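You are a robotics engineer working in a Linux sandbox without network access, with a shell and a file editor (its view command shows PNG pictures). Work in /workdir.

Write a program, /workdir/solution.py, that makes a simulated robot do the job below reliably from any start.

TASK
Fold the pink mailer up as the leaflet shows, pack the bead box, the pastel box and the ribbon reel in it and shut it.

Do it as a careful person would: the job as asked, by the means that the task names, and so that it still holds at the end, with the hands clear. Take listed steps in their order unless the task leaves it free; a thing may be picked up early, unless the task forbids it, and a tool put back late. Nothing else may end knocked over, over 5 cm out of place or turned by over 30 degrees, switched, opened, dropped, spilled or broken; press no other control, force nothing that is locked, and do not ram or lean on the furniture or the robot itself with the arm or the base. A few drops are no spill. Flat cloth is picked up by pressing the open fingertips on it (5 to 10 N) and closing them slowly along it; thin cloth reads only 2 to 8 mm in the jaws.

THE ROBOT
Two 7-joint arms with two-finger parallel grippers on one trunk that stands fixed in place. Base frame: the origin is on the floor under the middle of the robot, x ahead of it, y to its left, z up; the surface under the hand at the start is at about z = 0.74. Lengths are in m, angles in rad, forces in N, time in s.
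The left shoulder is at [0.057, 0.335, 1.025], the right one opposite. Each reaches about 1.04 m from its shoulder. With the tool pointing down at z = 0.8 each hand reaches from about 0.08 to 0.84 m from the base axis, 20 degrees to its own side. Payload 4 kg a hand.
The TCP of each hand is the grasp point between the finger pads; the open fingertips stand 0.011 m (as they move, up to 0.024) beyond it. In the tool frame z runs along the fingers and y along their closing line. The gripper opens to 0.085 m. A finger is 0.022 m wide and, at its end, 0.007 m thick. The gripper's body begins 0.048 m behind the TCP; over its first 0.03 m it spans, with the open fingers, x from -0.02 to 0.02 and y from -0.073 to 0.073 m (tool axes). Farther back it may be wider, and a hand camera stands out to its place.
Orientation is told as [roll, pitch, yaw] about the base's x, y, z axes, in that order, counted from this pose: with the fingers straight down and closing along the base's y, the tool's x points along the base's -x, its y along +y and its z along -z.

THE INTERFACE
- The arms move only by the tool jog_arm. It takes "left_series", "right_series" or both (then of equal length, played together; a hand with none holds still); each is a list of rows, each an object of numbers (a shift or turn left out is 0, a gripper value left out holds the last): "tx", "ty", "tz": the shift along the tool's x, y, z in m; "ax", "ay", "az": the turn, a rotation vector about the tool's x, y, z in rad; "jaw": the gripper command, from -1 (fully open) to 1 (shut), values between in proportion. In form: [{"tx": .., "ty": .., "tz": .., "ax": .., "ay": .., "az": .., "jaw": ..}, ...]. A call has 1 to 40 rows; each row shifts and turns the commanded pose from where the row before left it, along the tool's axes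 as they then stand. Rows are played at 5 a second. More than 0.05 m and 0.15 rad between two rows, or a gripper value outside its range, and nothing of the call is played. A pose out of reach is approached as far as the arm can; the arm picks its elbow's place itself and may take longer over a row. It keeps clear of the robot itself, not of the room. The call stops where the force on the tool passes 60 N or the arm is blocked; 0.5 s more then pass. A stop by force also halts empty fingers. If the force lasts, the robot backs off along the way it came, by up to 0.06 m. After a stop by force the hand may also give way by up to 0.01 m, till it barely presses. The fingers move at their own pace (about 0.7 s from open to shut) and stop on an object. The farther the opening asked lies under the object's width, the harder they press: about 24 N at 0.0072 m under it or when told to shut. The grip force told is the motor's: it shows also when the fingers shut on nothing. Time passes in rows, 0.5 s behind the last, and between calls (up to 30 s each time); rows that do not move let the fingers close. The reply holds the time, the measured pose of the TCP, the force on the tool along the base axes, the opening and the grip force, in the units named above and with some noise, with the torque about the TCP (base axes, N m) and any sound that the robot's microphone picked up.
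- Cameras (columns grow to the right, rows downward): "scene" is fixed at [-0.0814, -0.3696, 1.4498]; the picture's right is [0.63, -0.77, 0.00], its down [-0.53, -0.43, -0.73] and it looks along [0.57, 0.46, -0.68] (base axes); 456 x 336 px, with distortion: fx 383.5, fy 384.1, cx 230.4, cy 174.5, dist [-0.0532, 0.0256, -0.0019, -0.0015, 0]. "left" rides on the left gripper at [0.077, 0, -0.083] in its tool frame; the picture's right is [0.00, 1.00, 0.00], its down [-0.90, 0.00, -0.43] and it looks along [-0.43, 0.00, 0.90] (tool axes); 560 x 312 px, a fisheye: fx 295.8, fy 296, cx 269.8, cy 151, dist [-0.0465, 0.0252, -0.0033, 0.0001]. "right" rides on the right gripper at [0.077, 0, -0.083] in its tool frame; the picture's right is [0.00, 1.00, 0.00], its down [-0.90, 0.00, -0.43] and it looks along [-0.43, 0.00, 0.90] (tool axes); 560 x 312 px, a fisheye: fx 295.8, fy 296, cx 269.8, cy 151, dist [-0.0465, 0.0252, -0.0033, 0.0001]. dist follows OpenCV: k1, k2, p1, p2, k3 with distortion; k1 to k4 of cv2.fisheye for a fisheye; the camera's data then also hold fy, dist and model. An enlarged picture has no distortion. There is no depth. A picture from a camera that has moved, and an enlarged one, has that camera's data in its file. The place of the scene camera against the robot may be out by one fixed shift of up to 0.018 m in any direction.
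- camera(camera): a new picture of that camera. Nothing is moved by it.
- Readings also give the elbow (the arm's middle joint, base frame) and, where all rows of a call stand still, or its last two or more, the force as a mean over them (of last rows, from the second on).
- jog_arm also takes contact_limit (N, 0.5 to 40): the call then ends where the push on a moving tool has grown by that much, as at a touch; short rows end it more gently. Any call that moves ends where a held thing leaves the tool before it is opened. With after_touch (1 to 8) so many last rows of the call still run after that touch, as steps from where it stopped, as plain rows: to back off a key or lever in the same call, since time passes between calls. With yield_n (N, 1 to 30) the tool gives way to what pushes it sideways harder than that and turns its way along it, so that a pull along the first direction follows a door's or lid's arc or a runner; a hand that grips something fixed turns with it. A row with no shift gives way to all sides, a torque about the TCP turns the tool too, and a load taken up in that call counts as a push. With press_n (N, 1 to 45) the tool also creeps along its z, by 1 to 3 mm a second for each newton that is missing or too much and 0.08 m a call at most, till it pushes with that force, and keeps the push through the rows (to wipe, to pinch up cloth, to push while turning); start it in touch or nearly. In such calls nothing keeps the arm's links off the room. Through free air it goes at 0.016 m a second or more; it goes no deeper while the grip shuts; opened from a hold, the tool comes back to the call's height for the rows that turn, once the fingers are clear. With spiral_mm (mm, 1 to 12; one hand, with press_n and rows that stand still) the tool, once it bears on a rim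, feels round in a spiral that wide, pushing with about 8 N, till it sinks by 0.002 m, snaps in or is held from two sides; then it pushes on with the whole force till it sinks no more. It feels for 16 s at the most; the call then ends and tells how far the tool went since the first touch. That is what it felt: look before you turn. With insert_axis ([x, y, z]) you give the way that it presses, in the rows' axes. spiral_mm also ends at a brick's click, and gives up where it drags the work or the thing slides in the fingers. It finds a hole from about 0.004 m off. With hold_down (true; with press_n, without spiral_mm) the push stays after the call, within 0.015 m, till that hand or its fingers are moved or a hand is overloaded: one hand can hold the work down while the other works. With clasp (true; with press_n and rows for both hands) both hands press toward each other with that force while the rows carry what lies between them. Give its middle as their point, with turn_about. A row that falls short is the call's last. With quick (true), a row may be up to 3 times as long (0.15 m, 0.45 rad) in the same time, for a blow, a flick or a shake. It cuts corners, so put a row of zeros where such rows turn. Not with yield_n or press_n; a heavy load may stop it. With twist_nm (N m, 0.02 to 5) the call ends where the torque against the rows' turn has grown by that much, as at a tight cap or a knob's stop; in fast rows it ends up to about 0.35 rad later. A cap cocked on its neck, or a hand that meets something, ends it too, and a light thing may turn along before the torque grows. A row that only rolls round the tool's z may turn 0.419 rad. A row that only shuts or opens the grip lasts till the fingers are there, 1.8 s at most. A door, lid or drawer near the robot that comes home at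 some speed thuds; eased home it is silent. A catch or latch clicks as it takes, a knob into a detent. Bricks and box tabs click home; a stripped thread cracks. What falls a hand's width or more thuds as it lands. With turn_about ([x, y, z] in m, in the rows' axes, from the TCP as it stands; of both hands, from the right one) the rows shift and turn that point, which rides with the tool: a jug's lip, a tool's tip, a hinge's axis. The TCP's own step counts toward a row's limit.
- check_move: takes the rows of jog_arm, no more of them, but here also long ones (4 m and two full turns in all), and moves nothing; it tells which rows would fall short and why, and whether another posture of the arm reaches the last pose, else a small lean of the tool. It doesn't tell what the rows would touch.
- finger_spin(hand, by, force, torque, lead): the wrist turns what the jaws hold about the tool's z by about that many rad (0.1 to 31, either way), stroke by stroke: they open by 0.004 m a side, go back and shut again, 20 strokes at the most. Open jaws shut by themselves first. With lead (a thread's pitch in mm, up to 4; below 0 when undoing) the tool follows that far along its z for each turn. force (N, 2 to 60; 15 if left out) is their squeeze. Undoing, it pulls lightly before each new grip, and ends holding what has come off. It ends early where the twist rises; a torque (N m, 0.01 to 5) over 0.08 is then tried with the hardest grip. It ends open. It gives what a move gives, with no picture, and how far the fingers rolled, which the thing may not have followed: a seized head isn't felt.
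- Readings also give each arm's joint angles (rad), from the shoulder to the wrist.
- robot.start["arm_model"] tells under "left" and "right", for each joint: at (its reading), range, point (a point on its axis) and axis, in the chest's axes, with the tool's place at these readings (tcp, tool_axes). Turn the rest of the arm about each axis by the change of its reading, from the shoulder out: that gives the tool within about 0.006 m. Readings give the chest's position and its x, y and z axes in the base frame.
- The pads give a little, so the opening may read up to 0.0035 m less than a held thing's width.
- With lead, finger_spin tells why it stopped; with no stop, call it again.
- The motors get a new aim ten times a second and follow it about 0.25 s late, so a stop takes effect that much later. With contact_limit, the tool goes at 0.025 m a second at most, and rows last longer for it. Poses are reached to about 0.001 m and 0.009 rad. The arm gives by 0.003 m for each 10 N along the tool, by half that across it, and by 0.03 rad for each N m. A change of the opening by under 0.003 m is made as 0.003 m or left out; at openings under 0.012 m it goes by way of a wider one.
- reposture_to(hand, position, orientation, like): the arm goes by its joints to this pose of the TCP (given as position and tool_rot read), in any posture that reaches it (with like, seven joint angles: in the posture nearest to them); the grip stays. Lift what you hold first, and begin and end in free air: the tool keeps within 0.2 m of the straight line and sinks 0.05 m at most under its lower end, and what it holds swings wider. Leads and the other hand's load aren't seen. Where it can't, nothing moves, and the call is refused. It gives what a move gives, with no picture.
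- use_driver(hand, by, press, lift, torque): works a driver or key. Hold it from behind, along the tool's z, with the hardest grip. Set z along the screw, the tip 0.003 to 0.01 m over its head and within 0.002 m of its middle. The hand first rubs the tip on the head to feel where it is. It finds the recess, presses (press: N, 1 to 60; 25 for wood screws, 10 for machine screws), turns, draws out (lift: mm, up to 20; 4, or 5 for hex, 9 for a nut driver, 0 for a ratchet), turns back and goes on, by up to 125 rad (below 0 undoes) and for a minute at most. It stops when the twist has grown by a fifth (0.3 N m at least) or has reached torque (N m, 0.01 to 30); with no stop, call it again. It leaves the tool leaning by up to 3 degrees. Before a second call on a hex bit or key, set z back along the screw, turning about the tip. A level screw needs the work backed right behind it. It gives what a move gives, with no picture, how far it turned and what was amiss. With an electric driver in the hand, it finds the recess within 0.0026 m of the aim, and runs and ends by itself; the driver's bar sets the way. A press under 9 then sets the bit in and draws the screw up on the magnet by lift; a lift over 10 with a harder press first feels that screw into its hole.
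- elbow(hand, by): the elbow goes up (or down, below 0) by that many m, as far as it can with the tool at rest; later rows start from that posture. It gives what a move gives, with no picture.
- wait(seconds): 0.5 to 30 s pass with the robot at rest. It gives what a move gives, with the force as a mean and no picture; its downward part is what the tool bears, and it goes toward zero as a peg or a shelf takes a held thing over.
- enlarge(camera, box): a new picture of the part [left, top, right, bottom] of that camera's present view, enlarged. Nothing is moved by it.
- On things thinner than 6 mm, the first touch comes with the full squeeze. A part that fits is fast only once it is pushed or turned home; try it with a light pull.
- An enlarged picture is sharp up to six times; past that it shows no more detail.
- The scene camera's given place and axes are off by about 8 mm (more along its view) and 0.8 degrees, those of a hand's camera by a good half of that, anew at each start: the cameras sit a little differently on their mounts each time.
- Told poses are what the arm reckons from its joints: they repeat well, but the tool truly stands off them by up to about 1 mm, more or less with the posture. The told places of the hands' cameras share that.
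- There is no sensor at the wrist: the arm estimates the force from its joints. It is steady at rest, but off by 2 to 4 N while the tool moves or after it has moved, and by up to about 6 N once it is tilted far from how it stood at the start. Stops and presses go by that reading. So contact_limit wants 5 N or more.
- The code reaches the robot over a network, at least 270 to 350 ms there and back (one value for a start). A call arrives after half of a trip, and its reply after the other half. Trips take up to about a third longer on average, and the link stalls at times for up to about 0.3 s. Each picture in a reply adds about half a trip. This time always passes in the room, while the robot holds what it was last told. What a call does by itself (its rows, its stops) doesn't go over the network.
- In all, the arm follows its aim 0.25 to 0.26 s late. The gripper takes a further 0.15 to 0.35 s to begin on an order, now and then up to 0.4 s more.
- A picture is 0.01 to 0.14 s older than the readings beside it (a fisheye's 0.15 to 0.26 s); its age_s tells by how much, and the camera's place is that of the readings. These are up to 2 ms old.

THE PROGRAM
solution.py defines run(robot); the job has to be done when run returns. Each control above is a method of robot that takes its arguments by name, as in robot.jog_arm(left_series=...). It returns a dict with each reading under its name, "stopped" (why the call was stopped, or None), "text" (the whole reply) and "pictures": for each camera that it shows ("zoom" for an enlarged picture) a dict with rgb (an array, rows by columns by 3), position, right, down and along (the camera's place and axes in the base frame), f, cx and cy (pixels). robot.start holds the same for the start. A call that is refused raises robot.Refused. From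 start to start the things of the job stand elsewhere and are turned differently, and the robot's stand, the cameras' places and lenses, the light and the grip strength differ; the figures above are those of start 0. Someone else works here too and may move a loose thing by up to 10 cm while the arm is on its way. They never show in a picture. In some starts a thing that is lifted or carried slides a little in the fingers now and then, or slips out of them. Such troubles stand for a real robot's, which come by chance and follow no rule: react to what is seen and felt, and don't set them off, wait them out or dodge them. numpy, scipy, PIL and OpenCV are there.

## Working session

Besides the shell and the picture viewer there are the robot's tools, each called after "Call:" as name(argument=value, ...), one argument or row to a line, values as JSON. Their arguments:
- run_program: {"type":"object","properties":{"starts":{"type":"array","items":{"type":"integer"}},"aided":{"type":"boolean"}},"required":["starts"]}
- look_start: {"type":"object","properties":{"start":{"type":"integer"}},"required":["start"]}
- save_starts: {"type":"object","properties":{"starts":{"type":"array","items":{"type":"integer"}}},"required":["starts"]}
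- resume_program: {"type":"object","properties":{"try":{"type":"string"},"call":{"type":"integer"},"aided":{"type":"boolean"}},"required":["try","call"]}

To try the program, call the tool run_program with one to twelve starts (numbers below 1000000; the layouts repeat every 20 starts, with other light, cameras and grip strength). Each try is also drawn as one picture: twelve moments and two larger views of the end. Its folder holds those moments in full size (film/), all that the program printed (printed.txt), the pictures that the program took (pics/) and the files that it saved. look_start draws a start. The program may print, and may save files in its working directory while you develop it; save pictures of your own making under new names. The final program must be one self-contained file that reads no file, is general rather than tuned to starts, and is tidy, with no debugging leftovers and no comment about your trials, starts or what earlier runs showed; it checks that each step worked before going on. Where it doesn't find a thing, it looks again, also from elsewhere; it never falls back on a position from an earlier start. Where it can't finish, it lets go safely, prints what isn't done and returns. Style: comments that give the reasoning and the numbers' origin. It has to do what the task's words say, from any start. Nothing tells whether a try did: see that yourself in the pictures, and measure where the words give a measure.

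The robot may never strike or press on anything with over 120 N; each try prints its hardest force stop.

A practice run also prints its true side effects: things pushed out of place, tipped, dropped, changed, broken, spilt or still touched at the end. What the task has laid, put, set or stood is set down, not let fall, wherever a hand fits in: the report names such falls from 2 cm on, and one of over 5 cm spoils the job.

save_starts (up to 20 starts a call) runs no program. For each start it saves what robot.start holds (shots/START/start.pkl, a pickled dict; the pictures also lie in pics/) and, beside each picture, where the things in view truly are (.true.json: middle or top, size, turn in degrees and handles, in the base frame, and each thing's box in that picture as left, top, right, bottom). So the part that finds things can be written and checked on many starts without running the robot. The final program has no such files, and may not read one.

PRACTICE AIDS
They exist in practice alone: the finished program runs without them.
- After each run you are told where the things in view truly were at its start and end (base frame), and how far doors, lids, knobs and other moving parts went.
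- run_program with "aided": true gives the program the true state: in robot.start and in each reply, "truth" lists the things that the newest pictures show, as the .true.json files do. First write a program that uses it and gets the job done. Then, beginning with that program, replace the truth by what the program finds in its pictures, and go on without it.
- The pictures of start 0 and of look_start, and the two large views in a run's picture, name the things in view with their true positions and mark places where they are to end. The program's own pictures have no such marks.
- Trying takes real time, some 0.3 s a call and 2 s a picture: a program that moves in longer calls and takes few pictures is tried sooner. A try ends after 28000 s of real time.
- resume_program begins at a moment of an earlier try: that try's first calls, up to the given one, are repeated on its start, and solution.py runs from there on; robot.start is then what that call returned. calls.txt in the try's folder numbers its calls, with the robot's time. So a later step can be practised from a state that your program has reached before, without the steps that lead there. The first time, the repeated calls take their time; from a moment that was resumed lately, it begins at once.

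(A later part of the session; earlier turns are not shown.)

```bash
cd /workdir; cat src/a_base.py
```

```text
"""Folds the pink mailer, packs the bead box, the ribbon reel and the pastel box, and shuts it.

The order is the leaflet's: front and back wall, the four ears, the two rolled side walls, and,
once the goods are in, the tuck flap, the wings and the lid.

Card springs back: a crease that is bent to some angle and held there for a few seconds comes to
rest at about 0.6 of it. So each flap is bent far past where it belongs, and then stays there by
itself. One hand can thus do all the bending while the other holds the mailer.

After each step a hand's camera looks down, a model of the mailer's panels is fitted to the
picture, and the step is done over unless the fit shows that it has worked.
"""
import contextlib
import copy
import re

import numpy as np
import cv2
from scipy import ndimage, optimize
from scipy.spatial import cKDTree
from scipy.spatial.transform import Rotation

# All lengths in this file are mm and all angles degrees; metres and radians appear only in Arms.
HANDS = ("left", "right")
SIDE = {"left": 1, "right": -1}
OTHER = {"left": "right", "right": "left"}
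FINGERS_DOWN = np.diag([-1.0, 1.0, -1.0])
SHOULDER = np.array([57.0, 335.0, 1025.0])


class Trouble(Exception):
    """What is seen or felt shows that a step has not worked."""


def vec(*parts):
    return np.array(parts, float)


def sin(a):
    return np.sin(np.radians(a))


def cos(a):
    return np.cos(np.radians(a))


def wrap(a):
    return (a + 180) % 360 - 180


def turned(axis, angle):
    return Rotation.from_rotvec(np.asarray(axis, float) * angle, degrees=True).as_matrix()


def yawed(angle):
    return turned((0, 0, 1), angle)


# ---------------------------------------------------------------------------------------------
# Hand poses
#
# A pose is [x, y, z, yaw, lean_x, lean_y, gap]: the point midway between the fingertips' ends,
# the turn about the fingers, how far the wrist is tipped toward +x and +y, and the opening.
# Yaw is not wrapped, so that going from pose to pose winds the wrist the way it can go.
# At yaw 0 the jaws close along y and the camera is on the robot's side.
# ---------------------------------------------------------------------------------------------

def pose(x, y, z, yaw=0, lean=(0, 0), gap=0):
    return vec(x, y, z, yaw, lean[0], lean[1], gap)


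def axes(p):
    """The tool's axes, as columns."""
    return turned((-p[5], p[4], 0), 1) @ yawed(p[3]) @ FINGERS_DOWN


def attitude(tool_axes, near_yaw):
    """Yaw and lean of given tool axes."""
    up = -tool_axes[:, 2]
    lean = up[:2] / max(np.hypot(*up[:2]), 1e-9) * np.degrees(np.arctan2(np.hypot(*up[:2]), up[2]))
    flat = turned((-lean[1], lean[0], 0), -1) @ tool_axes @ FINGERS_DOWN
    return vec(near_yaw + wrap(np.degrees(np.arctan2(flat[1, 0], flat[0, 0])) - near_yaw), *lean)


def tip_length(gap):
    """The fingers swing on 57 mm links: their ends lie 23.6 mm beyond the TCP when shut, 11 open."""
    return np.sqrt(57.15 ** 2 - (max(gap, 0) / 2 - 6.3) ** 2) - 33.2


def shifted(p, x=0, y=0, z=0, gap=None):
    q = p + vec(x, y, z, 0, 0, 0, 0)
    if gap is not None:
        q[6] = gap
    return q


def withdrawn(p, by, gap=None):
    """The pose drawn back along the fingers."""
    return shifted(p, *(-by * axes(p)[:, 2]), gap=gap)


def swung(p, about, axis, angle):
    """The pose turned about a line."""
    turn = turned(axis, angle)
    return vec(*(about + turn @ (p[:3] - about)), *attitude(turn @ axes(p), p[3]), p[6])


def mirrored(p, side):
    """Steps are written for the left side (side 1) and mirrored for the right (-1)."""
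    return p * vec(1, side, 1, side, 1, side, 1)


def with_point(local, at, yaw=0, lean=(0, 0), gap=0):
    """The pose that puts a point of the fingers (tool axes, from between their ends) at a place."""
    p = pose(*at, yaw, lean, gap)
    return shifted(p, *(-axes(p) @ np.asarray(local, float)))


# The shut fingers' end is 22 x 14 mm; 5.5 mm behind it their backs make it 25 mm thick.
TIP_CORNERS = np.array([(x, s * y, z) for x in (-11, 11) for s in (-1, 1) for y, z in ((7, 0), (12.5, -5.5))])


def touching(point, normal, yaw=0, lean=(0, 0)):
    """The pose in which the shut fingertips just touch a face (normal pointing out) over a point."""
    p = pose(*point, yaw, lean)
    return shifted(p, *(normal * np.max(-TIP_CORNERS @ axes(p).T @ normal)))


def hand_balls(p):
    """Middles and radii of balls that together cover fingers, links, body, camera and wrist.

    The sizes are the gripper's given ones and, farther back, those that the scene camera shows.
    """
    jaw = p[6] / 2 + 6
    balls = np.array([(x, s * y, -back, radius) for s in (-1, 1) for x, y, back, radius in (
        (0, jaw, 8, 12), (0, jaw, 28, 12), (0, jaw + 12, 55, 20), (0, 52, 82, 22), (0, 0, 125, 42),
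        (75, 0, 120, 26), (-38, 0, 125, 24), (45, 25, 175, 36), (0, 0, 230, 47))])
    return balls[:, :3] @ axes(p).T + p[:3], balls[:, 3]


def wrist_span(p, side):
    """The wrist lies 333 mm up the hand. It can be 245 to 735 mm from its shoulder."""
    return np.linalg.norm(withdrawn(p, 333)[:3] - SHOULDER * (1, side, 1))


def ramp(t, knots, values):
    """Piecewise linear blend of values (numbers or tuples) given at the knots."""
    values = np.asarray(values, float)
    if values.ndim == 1:
        return float(np.interp(t, knots, values))
    return np.array([np.interp(t, knots, column) for column in values.T])


class Arms:
    """Plays poses (base frame) on the robot and keeps its latest readings.

    Rows are steps from the commanded pose, which is kept in aim; the measured one is in at.
    For a hand that holds something, holding gives the gap under which that thing must be gone.
    """

    def __init__(self, robot):
        self.robot = robot
        self.aim = {h: pose(0, 0, 0) for h in HANDS}
        self.at, self.force, self.holding = {}, {}, {}
        self.heard = ""
        self.read(robot.start)
        self.aim = {h: self.at[h].copy() for h in HANDS}

    def read(self, reply):
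        self.heard += reply.get("heard", "")
        for h in HANDS:
            if h + "_position" in reply:
                tool = Rotation.from_euler("xyz", reply[h + "_tool_rot"]).as_matrix() @ FINGERS_DOWN
                gap = 1000 * reply[h + "_finger_gap"]
                tips = 1000 * np.array(reply[h + "_position"]) + tool[:, 2] * tip_length(gap)
                self.at[h] = vec(*tips, *attitude(tool, self.aim[h][3]), gap)
                self.force[h] = np.array(reply[h + "_force"])
        return reply

    @staticmethod
    def tcp(p):
        tool = axes(p)
        return p[:3] - tool[:, 2] * tip_length(p[6]), tool

    def row(self, a, b):
        """The row of jog_arm that leads from one pose to another."""
        (p, tool), (q, then) = self.tcp(a), self.tcp(b)
        values = [*(tool.T @ (q - p) / 1000), *Rotation.from_matrix(tool.T @ then).as_rotvec(),
                  np.clip(1 - b[6] / 42.5, -1, 1)]
        return {k: float(v) for k, v in zip(("tx", "ty", "tz", "ax", "ay", "az", "jaw"), values)}

    def pieces(self, a, b, step, turn):
        """How many rows lead from a to b. A pure roll may turn 0.419 rad a row instead of 0.15."""
        d = b - a
        if np.abs(d[[0, 1, 2, 4, 5, 6]]).max() < 1e-6:
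            return max(1, int(np.ceil(abs(d[3]) / (2.7 * turn))))
        for n in range(1, 400):
            rows = [self.row(a + d * t, a + d * (t + 1 / n)) for t in (0, 0.5 - 0.5 / n, 1 - 1 / n)]
            longest = 1000 * max(np.linalg.norm([r["tx"], r["ty"], r["tz"]]) for r in rows)
            widest = np.degrees(max(np.linalg.norm([r["ax"], r["ay"], r["az"]]) for r in rows))
            if abs(d[3]) / n < 20 and longest <= step and widest <= turn:
                break
        return n

    def play(self, ways, step=40, turn=7.5, **options):
        """Moves hands through lists of poses, in step with each other. Returns why it stopped, if so.

        A row covers at most step mm and turn degrees, which sets the speed. A pose that is
        repeated gives the fingers 0.2 s more to open or shut.
        """
        length = max(len(w) for w in ways.values())
        ways = {h: [self.aim[h]] + list(w) + [w[-1]] * (length - len(w)) for h, w in ways.items()}
        paths = {h: [w[0]] for h, w in ways.items()}
        for i in range(length):
            n = max(self.pieces(w[i], w[i + 1], step, turn) for w in ways.values())
            for h, w in ways.items():
                paths[h] += [w[i] + (w[i + 1] - w[i]) * (k + 1) / n for k in range(n)]
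        paths = {h: p[1:] for h, p in paths.items()}
        while any(paths.values()):
            rows = {h + "_series": [self.row(a, b) for a, b in zip([self.aim[h]] + p, p[:40])] for h, p in paths.items()}
            reply = self.robot.jog_arm(**rows, **options)
            stopped, done = reply["stopped"], 40
            # Card that slides along a closing finger passes for a lost grip: the move just goes on.
            if stopped and "left the tool" in stopped:
                stopped, done = None, int(re.search(r"row (\d+)", stopped).group(1))
            for h, path in paths.items():
                self.aim[h] = path[:done][-1].copy()
            self.read(reply)
            for h in paths:
                if reply["stopped"] or "press_n" in options:
                    self.settle(h, 1)
                paths[h] = paths[h][done:]
            self.check_grips()
            if stopped:
                return stopped
        return None

    def check_grips(self):
        for hand, least in list(self.holding.items()):
            if self.at[hand][6] < least:
                del self.holding[hand]
                raise Trouble("the %s hand has lost its hold" % hand)

    def settle(self, hand, share):
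        """Takes the reached pose for the commanded one, which the robot resets at stops and limits."""
        self.aim[hand][:6] += share * (self.at[hand] - self.aim[hand])[:6]

    def travel(self, ways, step=40):
        """A move that ends in free air, where the reached pose shows the true command.

        Poses are reached to about 1 mm; a larger miss means that the arm was held at a limit.
        """
        for _ in range(3):
            stopped = self.play(ways, step)
            off = {h: np.linalg.norm(self.at[h][:3] - w[-1][:3]) for h, w in ways.items()}
            for h in ways:
                self.settle(h, 1 if off[h] > 2 else 0.4)
            if stopped:
                raise Trouble("a move was stopped: " + stopped)
            ways = {h: w[-1:] for h, w in ways.items() if off[h] > 2.5}
            if not ways:
                return
        raise Trouble("a pose is out of reach")

    def straighten(self, hand, p):
        """Goes to a pose in the usual elbow-up posture, with the wrist wound as the yaw says."""
        position, tool = self.tcp(shifted(p, gap=self.at[hand][6]))
        # These are about the joint angles of a hand that points down over its half of the table.
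        like = [-0.5, 0.5, -0.85, 1.5, 0.35, 1.25, float(2.7 - np.radians(SIDE[hand] * p[3]))]
        reply = self.robot.reposture_to(
            hand=hand, position=[float(c) / 1000 for c in position], like=like,
            orientation=[float(c) for c in Rotation.from_matrix(tool @ FINGERS_DOWN).as_euler("xyz")])
        self.aim[hand][:6] = p[:6]
        self.read(reply)
        self.settle(hand, 0.4)

    def feel(self, hand, target, limit=6):
        """Moves toward a pose until something is touched; tells whether that happened.

        The force reading wanders by up to 4 N in motion, hence a limit of 6 N or more.
        """
        return bool(self.play({hand: [target]}, step=4, contact_limit=limit))

    def press(self, hand, newtons):
        """Presses straight down and keeps doing so while the other hand works."""
        down = [float(c) for c in axes(self.aim[hand]).T @ vec(0, 0, -1)]
        self.play({hand: [self.aim[hand].copy()] * 3}, press_n=newtons, hold_down=True, insert_axis=down)

    def wait(self, seconds):
        self.read(self.robot.wait(seconds=seconds))

    def picture(self, camera):
        return self.read(self.robot.camera(camera=camera))["pictures"][camera]


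# ---------------------------------------------------------------------------------------------
# The mailer
#
# Its frame lies on the table under the middle of the floor panel, x toward the lid, y to the
# left. The outline was measured on overhead pictures of the flat blank. The card is 3 mm thick
# and hinges in its middle plane.
# ---------------------------------------------------------------------------------------------

CARD = 3.0
# Where in the flat blank each panel's crease lies, and where the blank ends.
WALL_X, LID_X, TUCK_X, END_X = 58.8, 122.0, 236.1, 291.0
EAR_Y, WING_Y, OUTER_Y, TOP_Y, INNER_Y, FLAP_Y = 90.0, 82.0, 93.3, 156.3, 163.1, 222.5
# The height of the folded walls over the table.
RIM = 66.0


def panel_table():
    """name: (parent, a point of the hinge, its axis, outline in the flat blank)"""
    def both(half):
        return half + [(x, -y) for x, y in half[::-1]]

    def across(half, side):
        return [(x, y * side) for x, y in half + [(-x, y) for x, y in half[::-1]]]

    notch = [(-LID_X + 10 * cos(a), 10 * sin(a)) for a in (90, 60, 30, 0)]
    corner = [(END_X - 22 + 22 * cos(a), 55 + 22 * sin(a)) for a in (90, 67.5, 45, 22.5, 0)]
    ear = [(120.5, 90), (118.5, 119), (104, 144), (66, 144), (62, 140), (61.5, 90)]
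    wing = [(124, 82), (131, 103), (148, 121), (172, 135), (209, 135), (228, 82)]
    inner = [(56, INNER_Y), (53, FLAP_Y), (42, FLAP_Y), (41, 226), (21, 226), (20, FLAP_Y)]
    table = {
        "floor": (None, (0, 0), (0, 1, 0), both([(-WALL_X, OUTER_Y), (WALL_X, OUTER_Y)])),
        "front": ("floor", (-WALL_X, 0), (0, 1, 0), both([(-WALL_X, EAR_Y), (-LID_X, EAR_Y)] + notch)),
        "back": ("floor", (WALL_X, 0), (0, -1, 0), both([(WALL_X, EAR_Y), (LID_X, EAR_Y)])),
        "lid": ("back", (LID_X, 0), (0, -1, 0), both([(LID_X, WING_Y), (TUCK_X, WING_Y)])),
        "tuck": ("lid", (TUCK_X, 0), (0, -1, 0), both([(TUCK_X, 77)] + corner)),
    }
    for name, s in SIDE.items():
        axis = (s, 0, 0)
        table[name + " front ear"] = ("front", (0, s * EAR_Y), axis, [(-x, s * y) for x, y in ear])
        table[name + " back ear"] = ("back", (0, s * EAR_Y), axis, [(x, s * y) for x, y in ear])
        table[name + " wing"] = ("lid", (0, s * WING_Y), axis, [(x, s * y) for x, y in wing])
        table[name + " outer"] = ("floor", (0, s * OUTER_Y), axis, across([(60, OUTER_Y), (60, TOP_Y)], s))
        table[name + " top"] = (name + " outer", (0, s * TOP_Y), axis, across([(58, TOP_Y), (58, INNER_Y)], s))
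        table[name + " inner"] = (name + " top", (0, s * INNER_Y), axis, across(inner, s))
    return table


PANELS = panel_table()


def panel_places(folds):
    """Turn and shift of each panel, from the flat blank to the mailer folded by these angles."""
    places = {}
    for name, (parent, point, axis, _) in PANELS.items():
        turn, shift = places[parent] if parent else (np.eye(3), np.zeros(3))
        hinge, fold = vec(*point, CARD / 2), turned(axis, folds.get(name, 0))
        places[name] = (turn @ fold, turn @ (hinge - fold @ hinge) + shift)
    return places


def outer_face(name, x, y, folds):
    """Where a point of the blank's underside is once folded, and the way that face then looks."""
    turn, shift = panel_places(folds)[name]
    return turn @ vec(x, y, 0) + shift, -turn[:, 2]


class Mailer:
    """Where the mailer is taken to stand, and the angle of each crease (0 flat, 90 as in the shut box)."""

    def __init__(self, x, y, yaw, table):
        self.x, self.y, self.yaw, self.table = x, y, yaw, table
        self.folds = {}

    def point(self, points):
        return np.asarray(points, float) @ yawed(self.yaw).T + (self.x, self.y, self.table)

    def base(self, p, side=1):
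        """A pose in the mailer's frame as one in the base frame."""
        p = mirrored(p, side)
        return vec(*self.point(p[:3]), p[3] + self.yaw, *(yawed(self.yaw)[:2, :2] @ p[4:6]), p[6])

    def local(self, p, side=1):
        """A pose in the base frame as one in the mailer's frame."""
        back = yawed(-self.yaw)
        return mirrored(vec(*(back @ (p[:3] - (self.x, self.y, self.table))), p[3] - self.yaw,
                            *(back[:2, :2] @ p[4:6]), p[6]), side)
```

```bash
cd /workdir; cat src/b_see.py
```

```text
# ---------------------------------------------------------------------------------------------
# Seeing
#
# Things are found by fitting their known shape to the line where their colour gives way to the
# table's wood. A shape is a list of closed rings of points that together cover its body.
# ---------------------------------------------------------------------------------------------

# The border found between a bright colour and wood lies this many pixels outside the true edge.
BLEED = 0.9


def ring(corners, spacing=7):
    """A closed outline with points every few mm."""
    corners = np.asarray(corners, float)
    return np.vstack([np.linspace(a, b, int(np.linalg.norm(b - a) / spacing) + 1, endpoint=False)
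                      for a, b in zip(corners, np.roll(corners, -1, axis=0))])


def at_height(points, z):
    return np.concatenate([points, np.full(points.shape[:-1] + (1,), float(z))], axis=-1)


PANEL_RINGS = [(name, at_height(ring(panel[3]), z)) for name, panel in PANELS.items() for z in (0, CARD)]


def mailer_shape(box):
    places = panel_places(box.folds)
    turn, shift = yawed(box.yaw), vec(box.x, box.y, box.table)
    return [(points @ places[name][0].T + places[name][1]) @ turn.T + shift for name, points in PANEL_RINGS]


class Good:
    """A thing to pack: its colour and size, where it lies, and how it goes into the mailer."""

    def __init__(self, name, colour, length, width, berth, lean=0, tilt=0, round_=False):
        self.name, self.colour, self.length, self.width, self.round = name, colour, length, width, round_
        self.berth, self.lean, self.tilt = vec(*berth), lean, tilt
        self.height = 18
        self.radius = width / 2 if round_ else np.hypot(length, width) / 2
        self.place, self.yaw, self.packed = None, 0, False

    def shape(self, x, y, yaw, floor):
        """At yaw 0 the width lies along y, as a hand's closing line does."""
        if self.round:
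            corners = [(cos(a), sin(a)) for a in range(0, 360, 10)]
        else:
            corners = [(1, 1), (-1, 1), (-1, -1), (1, -1)]
        outline = ring(np.array(corners) * (self.length / 2, self.width / 2), 4)
        return [at_height(outline, z) @ yawed(yaw).T + (x, y, floor) for z in np.linspace(0, self.height, 4)]

    def grip(self, place, floor, yaw, lean, gap):
        """A pose with the pads on the good's sides, as low as leaning and tilting let the fingertips be."""
        ahead = vec(cos(yaw), sin(yaw))
        low = 2.5 + 11 * abs(sin(lean)) + 8 * abs(sin(self.tilt))
        return pose(*(place - 8 * np.tan(np.radians(lean)) * ahead), floor + low, yaw, lean * ahead, gap)

    def grips(self, floor, for_packing):
        """All ways to take it where it lies, or just those with which it can go into its berth."""
        step = 30 if self.round else 180 if for_packing else 90
        return [self.grip(self.place, floor, self.yaw + turn, lean, self.length if turn % 180 else self.width)
                for turn in range(-540, 541, step) for lean in ([self.lean] if for_packing else (0, -22, 22))]


def chroma(picture):
    """log(red/green), log(blue/green) and brightness; shade and exposure change the first two little."""
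    rgb = cv2.GaussianBlur(np.asarray(picture["rgb"], np.float32), (0, 0), 0.7) + 6
    return np.log(rgb[..., 0] / rgb[..., 1]), np.log(rgb[..., 2] / rgb[..., 1]), rgb.mean(axis=2)


class Camera:
    """What is learnt about a hand camera: its shift and turn on the mount, and its colour cast."""

    def __init__(self):
        self.mount = np.zeros(6)
        self.cast = 0.0

    def balance(self, pictures):
        """In white light the card's top shows 3 % more blue than green."""
        u, v, bright = np.concatenate([chroma(p) for p in pictures], axis=1)
        pink = (bright > 70) & (bright < 235) & (u > 0.12) & (np.abs(v) < 0.7 * u)
        if pink.sum() > 2000:
            self.cast = float(np.median(v[pink])) - 0.03


class View:
    """A picture of a hand camera, taken with shut fingers, and its colours.

    In the plane of the two log ratios wood lies toward -62 degrees and the card toward 0, its
    walls down to -20, since the table lights them.
    """

    def __init__(self, picture, camera):
        self.picture, self.mount = picture, camera.mount
        self.eye = 1000 * np.asarray(picture["position"], float)
        self.axes = np.array([picture["right"], picture["down"], picture["along"]], float)
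        u, v, self.bright = chroma(picture)
        cast = camera.cast * np.interp(self.bright, (235, 255), (1, 0))
        u, v = u + 0.25 * cast, v - cast
        hue, strength = np.degrees(np.arctan2(v, u)), np.hypot(u, v)
        # The hand's own fingers hide the picture's lower middle.
        rows, columns = np.indices(hue.shape)
        aside, down = np.abs(columns - picture["cx"]) / picture["f"], (rows - picture["cy"]) / picture["f"]
        self.free = down < np.interp(aside, (0.13, 0.16, 0.3, 0.62), (0.07, 0.2, 0.27, 0.52))
        lit = self.free & (self.bright > 30)
        # In strong light the camera washes all colours out. The card, being paler, turns white first.
        glare = np.interp(self.bright, (180, 225), (0, 1))
        white = lit & (self.bright > 240) & (strength < 0.1)
        self.wood = lit & ~white & (hue < -36) & (hue > -82 - 18 * glare) & (strength > 0.14 - 0.06 * glare)
        self.colour = {"pink": white | lit & (hue >= -36) & (hue < 75) & (u > 0.13 - 0.12 * glare) & (v < 0.2) & (u < 0.75),
                       "red": lit & (np.abs(hue) < 30) & (u > 0.5),
                       "green": lit & (hue < -105) & (hue > -160) & (strength > 0.3),
                       "blue": lit & (hue > 95) & (hue < 160) & (strength > 0.2)}
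        self.bodies, self.ratios, self.hue = {"pink": self.colour["pink"]}, (u, v), hue
        # For each colour a measure that passes through zero on the way from it to wood.
        pinkness = u * sin(36) + v * cos(36) + 0.1 * white
        self.border = {"pink": pinkness, "red": pinkness, "green": 0.01 - u, "blue": v - u + 0.12}

    def pixels(self, points):
        """The fisheye's projection, with the camera's place on its mount corrected."""
        p = self.picture
        local = ((points - self.eye) @ self.axes.T - self.mount[:3]) @ turned(self.mount[3:], 1)
        off = np.hypot(local[..., 0], local[..., 1]) + 1e-9
        angle = np.minimum(np.arctan2(off, local[..., 2]), 1.3)
        radius = angle * (1 + sum(k * angle ** (2 * i + 2) for i, k in enumerate(p["dist"])))
        return local[..., :2] * (radius / off)[..., None] * (p["f"], p["fy"]) + (p["cx"], p["cy"])

    @staticmethod
    def sample(image, pixels, outside=0.0):
        return ndimage.map_coordinates(image.astype(np.float32), [pixels[..., 1], pixels[..., 0]], order=1, cval=outside)

    def silhouette(self, shape):
        mask = np.zeros(self.wood.shape, np.uint8)
        for points in shape:
            cv2.fillPoly(mask, [np.round(self.pixels(points) * 16).astype(np.int32)], 1, shift=4)
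        return mask.astype(bool)

    def without(self, shape):
        """The same view, blind to what a shape covers."""
        view, shown = copy.copy(self), ~ndimage.binary_dilation(self.silhouette(shape), iterations=4)
        view.free, view.wood = self.free & shown, self.wood & shown
        view.colour, view.bodies = {name: mask & shown for name, mask in self.colour.items()}, {}
        return view

    def body(self, colour):
        """The goods are convex; they have dark sides, and labels as pale as wood in a coloured frame."""
        if colour not in self.bodies:
            patches = ndimage.binary_closing(self.colour[colour], iterations=4).astype(np.uint8)
            for outline in cv2.findContours(patches, cv2.RETR_EXTERNAL, cv2.CHAIN_APPROX_SIMPLE)[0]:
                cv2.fillConvexPoly(patches, cv2.convexHull(outline), 1)
            other = self.free & ~self.wood & (~self.colour["pink"] | (colour == "red"))
            self.bodies[colour] = (patches > 0) | other
        return self.bodies[colour]

    def bare(self):
        """The table's wood, without the labels that look like it."""
        return self.wood & ~self.body("green") & ~self.body("blue")

    def card(self):
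        """What is surely card: not the reel, nor dark things that the card's light tints pink."""
        pink = self.colour["pink"] & ~self.colour["red"]
        return pink & (self.bright > 0.5 * np.median(self.bright[pink])) if pink.any() else pink

    def agreement(self, shape, colour):
        """The pixels under a shape that belong to a thing of this colour, less those of bare wood."""
        covered, body = self.silhouette(shape), self.body(colour)
        return int(body[covered].sum()) - int((self.wood & ~body)[covered].sum())

    def match(self, shape, body, border, reach):
        """Pairs the points on a shape's silhouette with the nearest border between body and wood."""
        covered = self.silhouette(shape)
        rings = [self.pixels(points) for points in shape]
        at = np.vstack(rings)
        along = np.vstack([np.roll(r, -1, axis=0) - np.roll(r, 1, axis=0) for r in rings])
        out = along[:, ::-1] * (1, -1) / (np.linalg.norm(along, axis=1, keepdims=True) + 1e-9)
        out[self.sample(covered, at + 2 * out) > 0.5] *= -1

        def across(image, steps, outside=0.0):
            return self.sample(image, at[:, None] + out[:, None] * steps[..., None], outside)

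        exposed = across(covered, vec(1.5, 3, 6), 1.0).max(axis=1) < 0.5
        steps = np.arange(-reach, reach + 0.1, 0.5)
        profile = across(border, steps)
        inner, outer = profile[:, :-1], profile[:, 1:]
        crossing = steps[:-1] + 0.5 * inner / np.maximum(inner - outer, 1e-9)
        true = (inner > 0) & (outer <= 0) & (across(body, steps[:-1] - 3) > 0.5) & (across(self.wood, steps[:-1] + 4) > 0.5)
        nearest = np.argmin(np.where(true, np.abs(crossing), np.inf), axis=1)
        found = np.flatnonzero(exposed & true.any(axis=1))
        return found, out[found], at[found] + out[found] * (crossing[found, nearest[found], None] - BLEED)


def fit_outline(views, colour, shape_of, guess, spread, reaches=(14, 7, 3)):
    """Adjusts a shape's parameters to the pictures. Returns them and how many points came to fit."""
    values, spread = np.array(guess, float), np.asarray(spread, float)
    for reach in reaches:
        shape = shape_of(values)
        pairs = [v.match(shape, v.body(colour), v.border[colour], reach) for v in views]

        def misfit(values):
            points = np.vstack(shape_of(values))
            return np.concatenate([((v.pixels(points[found]) - border) * out).sum(axis=1)
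                                   for v, (found, out, border) in zip(views, pairs)])

        def cost(values):
            # Stray pairs count less and less; neighbouring points do not err independently.
            off, scale = misfit(values), reach / 4
            return np.r_[np.sign(off) * scale * np.sqrt(np.log1p((off / scale) ** 2)) / 1.5, (values - guess) / spread]

        values = optimize.least_squares(cost, values, x_scale=spread, max_nfev=8).x
    return values, int((np.abs(misfit(values)) < 1.5).sum())


def track_mailer(views, box, bench, doubts=()):
    """Fits the partly folded mailer. Returns it, and the share of its silhouette that is amiss.

    Doubts are other angles that some creases may have; one is believed if it fits clearly better.
    """
    names = [name for name in PANELS if name != "floor"]
    bare = [v.bare() for v in views]
    # The leaflet's drawings of the mailer are pink too.
    card = [v.card() & ~v.silhouette(bench.leaflet_shape(box.table)) for v in views]

    def mailer_of(values):
        mailer = Mailer(*values[:3], box.table)
        mailer.folds = dict(zip(names, values[3:]))
        return mailer

    def fitted(place, doubt):
        folds = vec(*[{**box.folds, **doubt}.get(name, 0) for name in names])
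        # A crease that is untouched or locked is known well; a free one has sprung back more or less.
        free = (folds != 0) & (folds != 90)
        values, _ = fit_outline(views, "pink", lambda v: mailer_shape(mailer_of(v)), np.r_[place, folds],
                                np.r_[15, 15, 5, np.where(free, 8, 1)])
        shape, amiss, area = mailer_shape(mailer_of(values)), 0, 1
        for view, wood, pink in zip(views, bare, card):
            covered = view.silhouette(shape)
            depth = ndimage.distance_transform_edt(covered) - ndimage.distance_transform_edt(~covered)
            stray = pink & (depth < -2) & (depth > -40)
            amiss, area = amiss + (wood & (depth > 2)).sum() + stray.sum(), area + (covered & view.free).sum()
        values[3:] = np.where(free, values[3:], folds)
        return amiss / area + 0.002 * bool(doubt), mailer_of(values)

    def best_at(place):
        return min((fitted(place, doubt) for doubt in ({}, *doubts)), key=lambda result: result[0])

    misfit, seen = best_at((box.x, box.y, box.yaw))
    for name in ("back", "lid"):
        # Ten degrees in a crease under the lid take its far end out of the fit's reach.
        if misfit > 0.02 and seen.folds[name] not in (0, 90):
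            others = [fitted((seen.x, seen.y, seen.yaw), {**seen.folds, name: seen.folds[name] + a}) for a in (-10, 10)]
            misfit, seen = min((misfit, seen), *others, key=lambda result: result[0])
    if misfit > 0.04:
        # It may have been moved: try places and turns all around for where the card is on pink.
        unmoved = Mailer(0, 0, 0, box.table)
        unmoved.folds = box.folds
        points = np.vstack([(r[::5] + r.mean(axis=0) / 4) * 0.8 for r in mailer_shape(unmoved)[::2]])
        shifts = np.stack(np.meshgrid(*[np.arange(-130, 131, 10)] * 2, [0]), -1).reshape(-1, 1, 3) + (box.x, box.y, 0)
        best = (-np.inf,)
        for yaw in box.yaw + np.arange(-60, 61, 5):
            score = sum(v.sample(1.0 * v.colour["pink"] - v.wood, v.pixels(points @ yawed(yaw).T + shifts)) for v in views).mean(axis=1)
            best = max(best, (score.max(), *shifts[score.argmax(), 0, :2], yaw))
        misfit, seen = min((misfit, seen), best_at(best[1:]), key=lambda result: result[0])
    return seen, misfit


def vacated(view, box, hand):
    """The share of the mailer's expected silhouette that is bare table, where a hand doesn't hide it."""
    circle = np.array([(cos(a), sin(a), 0) for a in range(0, 360, 30)])
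    balls = [middle + 1.4 * radius * circle @ view.axes for middle, radius in zip(*hand_balls(hand))]
    view = view.without(balls)
    covered = ndimage.binary_erosion(view.silhouette(mailer_shape(box)), iterations=4) & view.free
    return view.bare()[covered].sum() / max(covered.sum(), 1)


def lies_inside(good, view, box):
    """Whether a good shows on the mailer's floor.

    The pink walls tint all in there, so colours are told against the floor's own. A good then
    has 650 square mm or more of its colour, and the others' labels have less than 60 of it.
    """
    floor = np.stack(np.meshgrid(np.arange(-54, 55, 2), np.arange(-78, 79, 2), [CARD + good.height]), -1)
    u, v = (view.sample(ratio, view.pixels(box.point(floor))) for ratio in view.ratios)
    u, v = u - np.median(u), v - np.median(v)
    coloured = {"red": u > 0.3, "green": (u < -0.35) & (v < -0.2), "blue": (u < -0.25) & (v > 0.1)}
    return 4 * coloured[good.colour].sum() > 300


class TableMap:
    """The table top as several views show it, in squares of 4 mm."""

    CELL = 4.0

    def __init__(self, views, table):
        self.views, self.table = views, table
        self.points = np.stack(np.meshgrid(np.arange(80, 960, self.CELL), np.arange(-680, 680, self.CELL), indexing="ij"), -1)

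    def share(self, image_of, z=0):
        """The mean of an image over the views that see each square, at a height above the table."""
        total = seen = 0
        for view in self.views:
            pixels = view.pixels(at_height(self.points, self.table + z))
            weight = view.sample(view.free, pixels)
            total, seen = total + weight * view.sample(image_of(view), pixels), seen + weight
        return total / np.maximum(seen, 0.5)

    def cells(self, points):
        return (np.asarray(points)[..., :2] - self.points[0, 0]) / self.CELL

    def look_up(self, grid, points):
        return View.sample(grid, self.cells(points)[..., ::-1])

    def find_blank(self):
        """The flat blank's best score, and the place and turn at which it covers most pink and least else."""
        evidence = self.share(lambda v: 2.0 * v.colour["pink"] - 1).astype(np.float32)
        # Farther out than a hand reaches stands the leaflet, which is white and pink.
        in_reach = self.points[..., 0] < 700
        best = (-np.inf,)
        for yaw in range(-180, 180, 4):
            stamp = np.zeros((151, 151), np.float32)
            for points in mailer_shape(Mailer(0, 0, yaw, 0))[::2]:
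                cv2.fillPoly(stamp, [np.round(points[:, 1::-1] / self.CELL + 75).astype(np.int32)], 1)
            score = cv2.filter2D(evidence, -1, stamp / stamp.sum(), borderType=cv2.BORDER_CONSTANT) * in_reach
            best = max(best, (score.max(), *self.points.reshape(-1, 2)[score.argmax()], yaw))
        return best

    def find_bench(self):
        """Finds the table's near and right edges and the leaflet's foot as steps in the map."""
        wood, hue, shade = (self.share(image) for image in (lambda v: v.wood, lambda v: v.hue, lambda v: np.log2(v.bright)))
        # The floor is wood too, but half as bright as the table and 13 degrees redder.
        surely = (wood > 0.9) & (np.abs(self.points - (520, 0)) < (150, 350)).all(axis=-1)
        top = wood * np.clip(1 + (shade - np.median(shade[surely]) - (hue - np.median(hue[surely])) / 13) / 2, 0, 1)
        xs, ys = self.points[:, 0, 0], self.points[0, :, 1]

        def squared(grid, yaw):
            return self.look_up(grid, self.points @ yawed(yaw)[:2, :2].T)

        def rise(profile, at, allowed, cells):
            step = ndimage.correlate1d(profile, np.r_[-np.ones(cells), np.ones(cells)] / cells, axis=0, mode="nearest")
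            step = np.where(allowed, step, -1)
            index = np.unravel_index(step.argmax(), step.shape)
            return step.max(), at[index[0]] - self.CELL / 2, index

        ahead = (ys > -300) & (ys < 400)
        _, near, yaw = max((*rise(squared(top, a)[:, ahead].mean(axis=1), xs, (xs > 110) & (xs < 460), 3)[:2], a)
                           for a in np.arange(-10, 10.1, 0.5))
        along = (xs > near + 100) & (xs < near + 450)
        covered = np.minimum(top + self.share(lambda v: v.card()), 1)
        right = rise(squared(covered, yaw)[along].mean(axis=0), ys, ys < -150, 15)[1]
        # The leaflet is 420 mm wide. It leans away, so in the map nothing of it lies before its foot.
        strips = ndimage.uniform_filter1d(squared(wood, yaw), int(420 / self.CELL), axis=1)
        allowed = (xs > near + 380)[:, None] & (xs < near + 580)[:, None] & (np.abs(ys) < 300)
        _, foot, index = rise(-strips, xs, allowed, 5)
        return Bench(yaw, near, right, foot, ys[index[1]])

    def find_colour(self, colour, allowed, z=15):
        """The middle of the strongest patch of a colour, 60 mm across, and the share of it there."""
        share = self.share(lambda v: v.colour[colour], z) * allowed
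        patches = ndimage.uniform_filter(share, 15)
        peak = self.points.reshape(-1, 2)[patches.argmax()]
        weight = share * (np.linalg.norm(self.points - peak, axis=-1) < 55) + 1e-12
        return np.average(self.points.reshape(-1, 2), axis=0, weights=weight.ravel()), patches.max()


class Bench:
    """The free part of the table, in axes turned to its edges."""

    def __init__(self, yaw, near, right, foot, leaflet):
        self.yaw, self.near, self.right, self.foot, self.leaflet = yaw, near, right, foot, leaflet

    def squared(self, points):
        return np.moveaxis(np.asarray(points)[..., :2] @ yawed(self.yaw)[:2, :2], -1, 0)

    def inside(self, points):
        """How far points lie inside the table's edges. Its left part, past y = 520, is used by others."""
        x, y = self.squared(points)
        return np.minimum.reduce([x - self.near, y - self.right, 520 - y, self.foot + 130 - x])

    def from_leaflet(self, points, height=0):
        """The leaflet leans back by 36 degrees."""
        x, y = self.squared(points)
        return np.maximum((self.foot - x) * cos(36) + height * sin(36), np.abs(y - self.leaflet) - 210)

    def leaflet_shape(self, table):
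        """It is 300 mm high; 30 mm are added to each side, as its place is known only roughly."""
        corners = [(self.foot + up * sin(36), self.leaflet + y, table + up * cos(36))
                   for up, y in ((0, -240), (0, 240), (300, 240), (300, -240))]
        return [ring(corners, 30) @ yawed(self.yaw).T]


def find_good(good, chart, allowed):
    """Updates where a good lies on the table; tells whether it was seen."""
    place, share = chart.find_colour(good.colour, allowed)
    if share < 0.02:
        return False
    around = ring(vec(*place, chart.table) + 45 * np.array([(1, 0, 0), (0, 1, 0), (-1, 0, 0), (0, -1, 0)]))
    view = max(chart.views, key=lambda v: v.sample(v.free, v.pixels(around)).mean() - np.linalg.norm(v.eye - around[0]) / 3000)

    def shape_of(values):
        return good.shape(*values, chart.table)

    # The label may be off the middle, so place and turn are first tried out over the whole patch.
    guess = vec(*place, 0)
    for step, turns in ((10, range(0, 180, 20)), (4, (-7, 0, 7))):
        guess = max((guess + (step * i, step * k, a) for i in (-1, 0, 1) for k in (-1, 0, 1) for a in ([0] if good.round else turns)),
                    key=lambda values: view.agreement(shape_of(values), good.colour))
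    values, _ = fit_outline([view], good.colour, shape_of, guess, (6, 6, 10), (6, 3))
    covered = view.silhouette(shape_of(values))
    area = max(covered.sum(), 50)
    # Even with its label a good is a sixth or more of its own colour; the rim of a green mat is not.
    if view.agreement(shape_of(values), good.colour) < 0.5 * area or view.colour[good.colour][covered].sum() < 0.1 * area:
        return False
    good.place, good.yaw = values[:2], 0 if good.round else values[2]
    return True
```

```bash
cd /workdir; sed -n 1,270p src/c_fold.py
```

```text
# ---------------------------------------------------------------------------------------------
# The moves
#
# Poses are in the mailer's frame and written for its left side: "own" is the hand of the side
# being worked on, "other" the opposite one. Places follow from the panels' geometry. Leans are
# such that the gripper's body, 146 mm wide from 60 mm behind the fingertips, clears the table,
# the standing card and the second hand. Under load a hand gives by about 0.45 mm a newton.
# ---------------------------------------------------------------------------------------------

# Out of the way beside the mailer.
REST = pose(-30, 215, 170, 45, (0, 10))
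# With the whole mailer in the camera's view, and room for the second hand to work in it.
WATCH = pose(-10, -150, 260, 0, (0, -20))
# Above and before the front wall, from where it is reached without passing the lid.
BEFORE = pose(-90, -25, 250)
# Holding the front wall beside its thumb notch.
PINCH = pose(-WALL_X, -30, 42, -90, (0, -25))
# Over the top of the far side wall, from outside the lid's sweep.
STEADY = with_point((0, -7, 0), (-33, -88, RIM + 8), 0, (0, -38))


def cage_corner(yaw):
    """Signs of the blank's inside corner that lies farthest to the left at this turn.

    A fingertip in the corner between an ear and a side flap stands at (71, 151).
    """
    return max(((sx, sy) for sx in (1, -1) for sy in (1, -1)), key=lambda c: (yawed(yaw) @ (71 * c[0], 151 * c[1], 0))[1])


def lid_face(name, along, opening, tuck=0, y=0):
    """A point on the outside of lid or tuck flap, measured from the crease between them."""
    return outer_face(name, TUCK_X + along, y, {"back": 90, "lid": 90 - opening, "tuck": tuck})


class Folding:
    """The hands' work on the mailer. Each move notes in box.folds what it expects to have done."""

    def __init__(self, robot):
        self.arms = Arms(robot)
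        self.box = None
        self.side = 1
        self.clicks = {h: 0 for h in HANDS}
        self.pressed = False

    def hand(self, role):
        own = "left" if self.side == 1 else "right"
        return own if role == "own" else OTHER[own]

    def ways(self, roles):
        return {self.hand(r): [self.box.base(p, self.side) for p in way] for r, way in roles.items()}

    def aim(self, role):
        return self.box.local(self.arms.aim[self.hand(role)], self.side)

    def at(self, role):
        return self.box.local(self.arms.at[self.hand(role)], self.side)

    def go(self, step=40, **roles):
        """A move that ends in free air."""
        self.arms.travel(self.ways(roles), step)

    def work(self, step=20, **roles):
        """A move that ends against the card."""
        stopped = self.arms.play(self.ways(roles), step)
        if stopped:
            raise Trouble("a move was stopped: " + stopped)

    def touch(self, role, depth=25):
        """Lowers a hand till it touches; returns its height there."""
        if not self.arms.feel(self.hand(role), self.box.base(shifted(self.aim(role), z=-depth), self.side)):
            raise Trouble("nothing was felt under the hand")
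        return self.at(role)[2]

    def hold(self, role, newtons):
        """Holds down what is under a hand's fingertips."""
        self.touch(role)
        self.arms.press(self.hand(role), newtons)

    def let_go(self, role, rise=30):
        self.go(**{role: [shifted(self.aim(role), z=rise)]})

    def slide_blank(self, stops):
        """Slides the flat blank through a list of (x, y, yaw).

        The card's friction is the same on the pads as on the table, so pressing on it would not
        drag it. Instead a fingertip stands on the table in each of two opposite inside corners,
        where the side flap's edge (x = 60) meets the ear's end (y = 144), 0.6 mm off the card.
        """
        box = self.box
        middle = (box.yaw + stops[-1][2]) / 2
        sx, sy = cage_corner(middle)
        grips = {}
        for role, s in (("own", 1), ("other", -1)):
            quarter = round((30 * s - middle) / 90)
            half = (7, 11) if quarter % 2 else (11, 7)  # of the fingertips, along the mailer's x and y
            grips[role] = lambda out, z, s=s, q=quarter, h=half: pose(
                s * sx * (60 + h[0] + out), s * sy * (144 + h[1] + out), z, 90 * q)
        self.go(**{r: [g(12, 120), g(12, 24)] for r, g in grips.items()})
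        height = {r: self.touch(r, 36) - 0.5 for r in grips}
        if max(height.values()) > 1.5:
            raise Trouble("a finger came down on something")
        self.work(step=3, **{r: [g(12, height[r]), g(0.6, height[r])] for r, g in grips.items()})
        way = [Mailer(*stop, box.table) for stop in stops]
        self.arms.play({self.hand(r): [m.base(g(0.6, height[r])) for m in way] for r, g in grips.items()}, step=5)
        box.x, box.y, box.yaw = stops[-1]
        self.go(**{r: [g(4, height[r] + 1), g(4, 30), g(4, 150)] for r, g in grips.items()})

    def front_wall(self):
        """Raises the front wall of the flat blank.

        No finger gets under flat card. So the other hand holds the floor down, and a fingertip
        pushes against the wall's free edge and takes it up by friction: the fresh crease wants
        15 N for that, or about 8 mm of bite. From 40 degrees the wall springs back to some 12,
        and a second, equal stroke meets no edge but goes under the wall like a wedge.
        """
        y, width = 30, LID_X - WALL_X

        def edge(x, z, tilt=0):
            return with_point((-11, 0, 0), (x, y, z), 0, (-tilt, 0))

        def lift(bite, step):
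            reach = width - bite
            return [edge(-WALL_X - reach * cos(a), table + reach * sin(a), 0.3 * a) for a in range(0, 41, step)]

        def push(a):
            point, normal = outer_face("front", -WALL_X - 45, y, {"front": a})
            return touching(point, normal, 0, ramp(a, (50, 110, 170), ((-12, 5), (-14, 15), (-18, 15))))

        def braced():
            """The push against the wall's edge."""
            return (idle - self.arms.force[self.hand("own")]) @ yawed(self.box.yaw)[:, 0]

        holder = pose(42, y, CARD + 14, -130, (25.3, -21.2))
        above = pose(60, -100, 150, -90)
        self.go(own=[edge(-LID_X - 20, 150), edge(-LID_X - 7, 40), edge(-LID_X - 7, 9)],
                other=[above, shifted(holder, z=60), holder])
        idle = self.arms.force[self.hand("own")]
        self.hold("other", 28)
        held, place = self.at("other"), copy.copy(self.box)
        table = self.touch("own")
        if table > 2 or held[2] < table + 2:
            raise Trouble("the blank is not where it was seen")
        creased = self.box.folds.get("front", 0) > 8
        for attempt in range(5):
            bite = 8
            self.work(step=4, own=[edge(-LID_X + bite, table - 0.5)])
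            if not creased:
                bite += np.clip(0.8 * (15 + attempt - braced()), -2, 5)
                self.work(step=4, own=[edge(-LID_X + bite, table - 0.5)])
                self.note("bite %.1f braced %.1f" % (bite, braced()))
            self.work(step=8, own=lift(bite, 8 if creased else 4))
            self.note("lift braced %.1f" % braced())
            if creased and braced() < 9:
                break
            # A finger that is still braced at the end of the stroke has not slipped off the edge.
            creased = creased or braced() > 7
            # The blank gives way with the hand that holds it.
            self.box.x, self.box.y, _ = place.point((self.at("other") - held)[:3])
            self.go(own=[edge(-LID_X - 12, 35, 6), edge(-LID_X - 12, 12), edge(-LID_X - 7, table + 0.3)])
        else:
            raise Trouble("the front wall's edge slips off the finger")
        # Past 141 degrees the ears would jam on the side flaps. The set grows with a time constant of 4 s.
        self.work(own=[push(a) for a in (55, 75, 95, 115, 130, 141)])
        self.arms.wait(9)
        self.go(own=[push(a) for a in (120, 100, 80, 65)] + [shifted(push(65), x=-5, z=90)])
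        self.go(other=[shifted(self.aim("other"), z=60), above])
        self.box.folds["front"] = 81

    def pinch_front(self, grip=PINCH, **also):
        """The other hand takes the front wall and sets it upright. It is the mailer's handle."""
        lean = RIM / 2 * cos(self.box.folds["front"])
        near = shifted(grip, x=-lean)
        self.go(other=[BEFORE, shifted(near, x=-10, z=90, gap=45), shifted(near, z=45, gap=45), shifted(near, gap=45)], **also)
        self.work(other=[near] * 3 + [grip])
        # The card reads 2 to 3 mm between the pads.
        self.arms.holding[self.hand("other")] = 1.2
        self.arms.check_grips()

    def carry(self, x, y):
        """Slides the mailer to another place by its front wall."""
        self.pinch_front()
        self.box.x, self.box.y, self.box.yaw = x, y, 0
        self.work(other=[PINCH])
        self.unpinch()

    def unpinch(self):
        self.arms.holding.pop(self.hand("other"), None)
        opened = shifted(self.aim("other"), x=-4, gap=40)
        self.go(other=[shifted(opened, x=4)] * 3 + [opened, shifted(opened, z=45), shifted(opened, x=-15, z=85)])

    def back_wall(self):
        """Raises back wall, lid and tuck flap as one plate.

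        The blank is lifted by its front wall and rolled, a level finger goes under the tuck flap,
        and the blank is put down on it. With that long lever the crease at the floor yields
        first, and the lid's stays flat, so the lid ends upright and clear of the side walls.
        """
        def behind(a):
            point, normal = outer_face("tuck", 252, 57, {"back": a})
            lean = ramp(a, (15, 50, 90, 150), ((0, 70), (10, 68), (18, 58), (5, 35)))
            return touching(point, normal, 25, lean)

        def on(r, y, a, lean):
            return touching(*outer_face("back", WALL_X + r, y, {"back": a}), 25, lean)

        def down(a):
            return on(40 / cos(180 - a), 0, a, (12, 8))

        aside = pose(30, 200, 180, 25, (0, 30))
        # A plate that stands open already is met 12 degrees under where it was seen.
        start = self.box.folds.get("back", 0) - 12
        if start < 10:
            under = pose(248, 57, 48, 25, (0, 70))
            grip = pose(*PINCH[:4])
            rolled = shifted(swung(grip, vec(0, 0, 0), (1, 0, 0), 25), y=-15, z=125)
            self.pinch_front(grip, own=[aside])
            self.go(own=[shifted(under, y=110, z=80), shifted(under, y=100)])
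            self.work(other=[shifted(grip, z=30), rolled])
            self.note("lifted")
            self.work(own=[under])
            self.work(other=[shifted(grip, z=60), shifted(grip, z=1)])
            self.note("lowered")
            self.unpinch()
        else:
            self.go(own=[aside, shifted(behind(start), y=130), behind(start)], other=[BEFORE])
        holder = pose(-15, -45, 32, 0, (-5, -35))
        self.go(other=[shifted(holder, z=70), holder])
        self.work(step=6, other=[shifted(holder, z=-18)])
        self.hold("other", 20)
        self.work(own=[behind(a) for a in range(25, 101, 15) if a > start], step=30)
        self.note("100")
        self.go(own=[behind(a) for a in range(85, 39, -15)])
        # The plate is to come down over the floor; now that it is softer, holding a side flap will do.
        holder = pose(-5, -145, CARD + 16, 0, (0, -35))
        self.let_go("other")
        self.go(other=[holder])
        self.hold("other", 20)
        self.work(own=[behind(a) for a in range(55, 131, 15)] + [on(170, 35, 130, (14, 20)), down(132)], step=30)
        # To rest at 88 degrees the wall has to reach 152, which bends its ears back on the side flaps.
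        # That is pushed on the wall itself, or the lid would bend, and the arm's give is made up for.
        self.work(own=[down(152)], step=4)
        for _ in range(3):
            short = self.at("own")[2] - down(152)[2]
            self.work(own=[shifted(self.aim("own"), z=-np.clip(short, -3, 4))], step=3)
            self.arms.wait(1.5)
        self.note(f"short {short:.1f}")
        self.go(own=[down(132), on(60, 10, 126, (12, 10)), on(170, 35, 124, (14, 20))] + [behind(a) for a in (120, 105, 90, 80)]
                + [shifted(behind(80), y=130), pose(90, 230, 150, 25, (10, 35))])
        self.let_go("other", 110)
        self.box.folds.update({"back": 88, "left back ear": -16, "right back ear": -16})

    def ears(self):
        """Pushes the two ears of one side in to 165 degrees, from where they come back to 80."""
        def push(wall, a):
            name = "left %s ear" % wall
            x = (WALL_X + 16) * (1 if wall == "back" else -1)
            point, normal = outer_face(name, x, EAR_Y + 42, {wall: 90, name: a})
            leans = {"back": ((25, 44), (0, 48), (-15, 35), (-20, 15)), "front": ((-8, 0), (-8, 15), (0, 30), (8, 25))}
            return touching(point, normal, 0, ramp(a, (0, 45, 90, 160), leans[wall]))

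        self.pinch_front()
        for wall in ("back", "front"):
            # The finger starts well behind the ear, the more so as the back one has been bent outward.
            first = push(wall, -18 if wall == "front" else -48)
            if wall == "back":
                self.go(own=[shifted(first, x=-20, y=90, z=70), shifted(first, y=45, z=8), first])
            else:
                self.go(own=[pose(-20, 140, 90, 0, (0, 15)), shifted(first, z=70), first])
```

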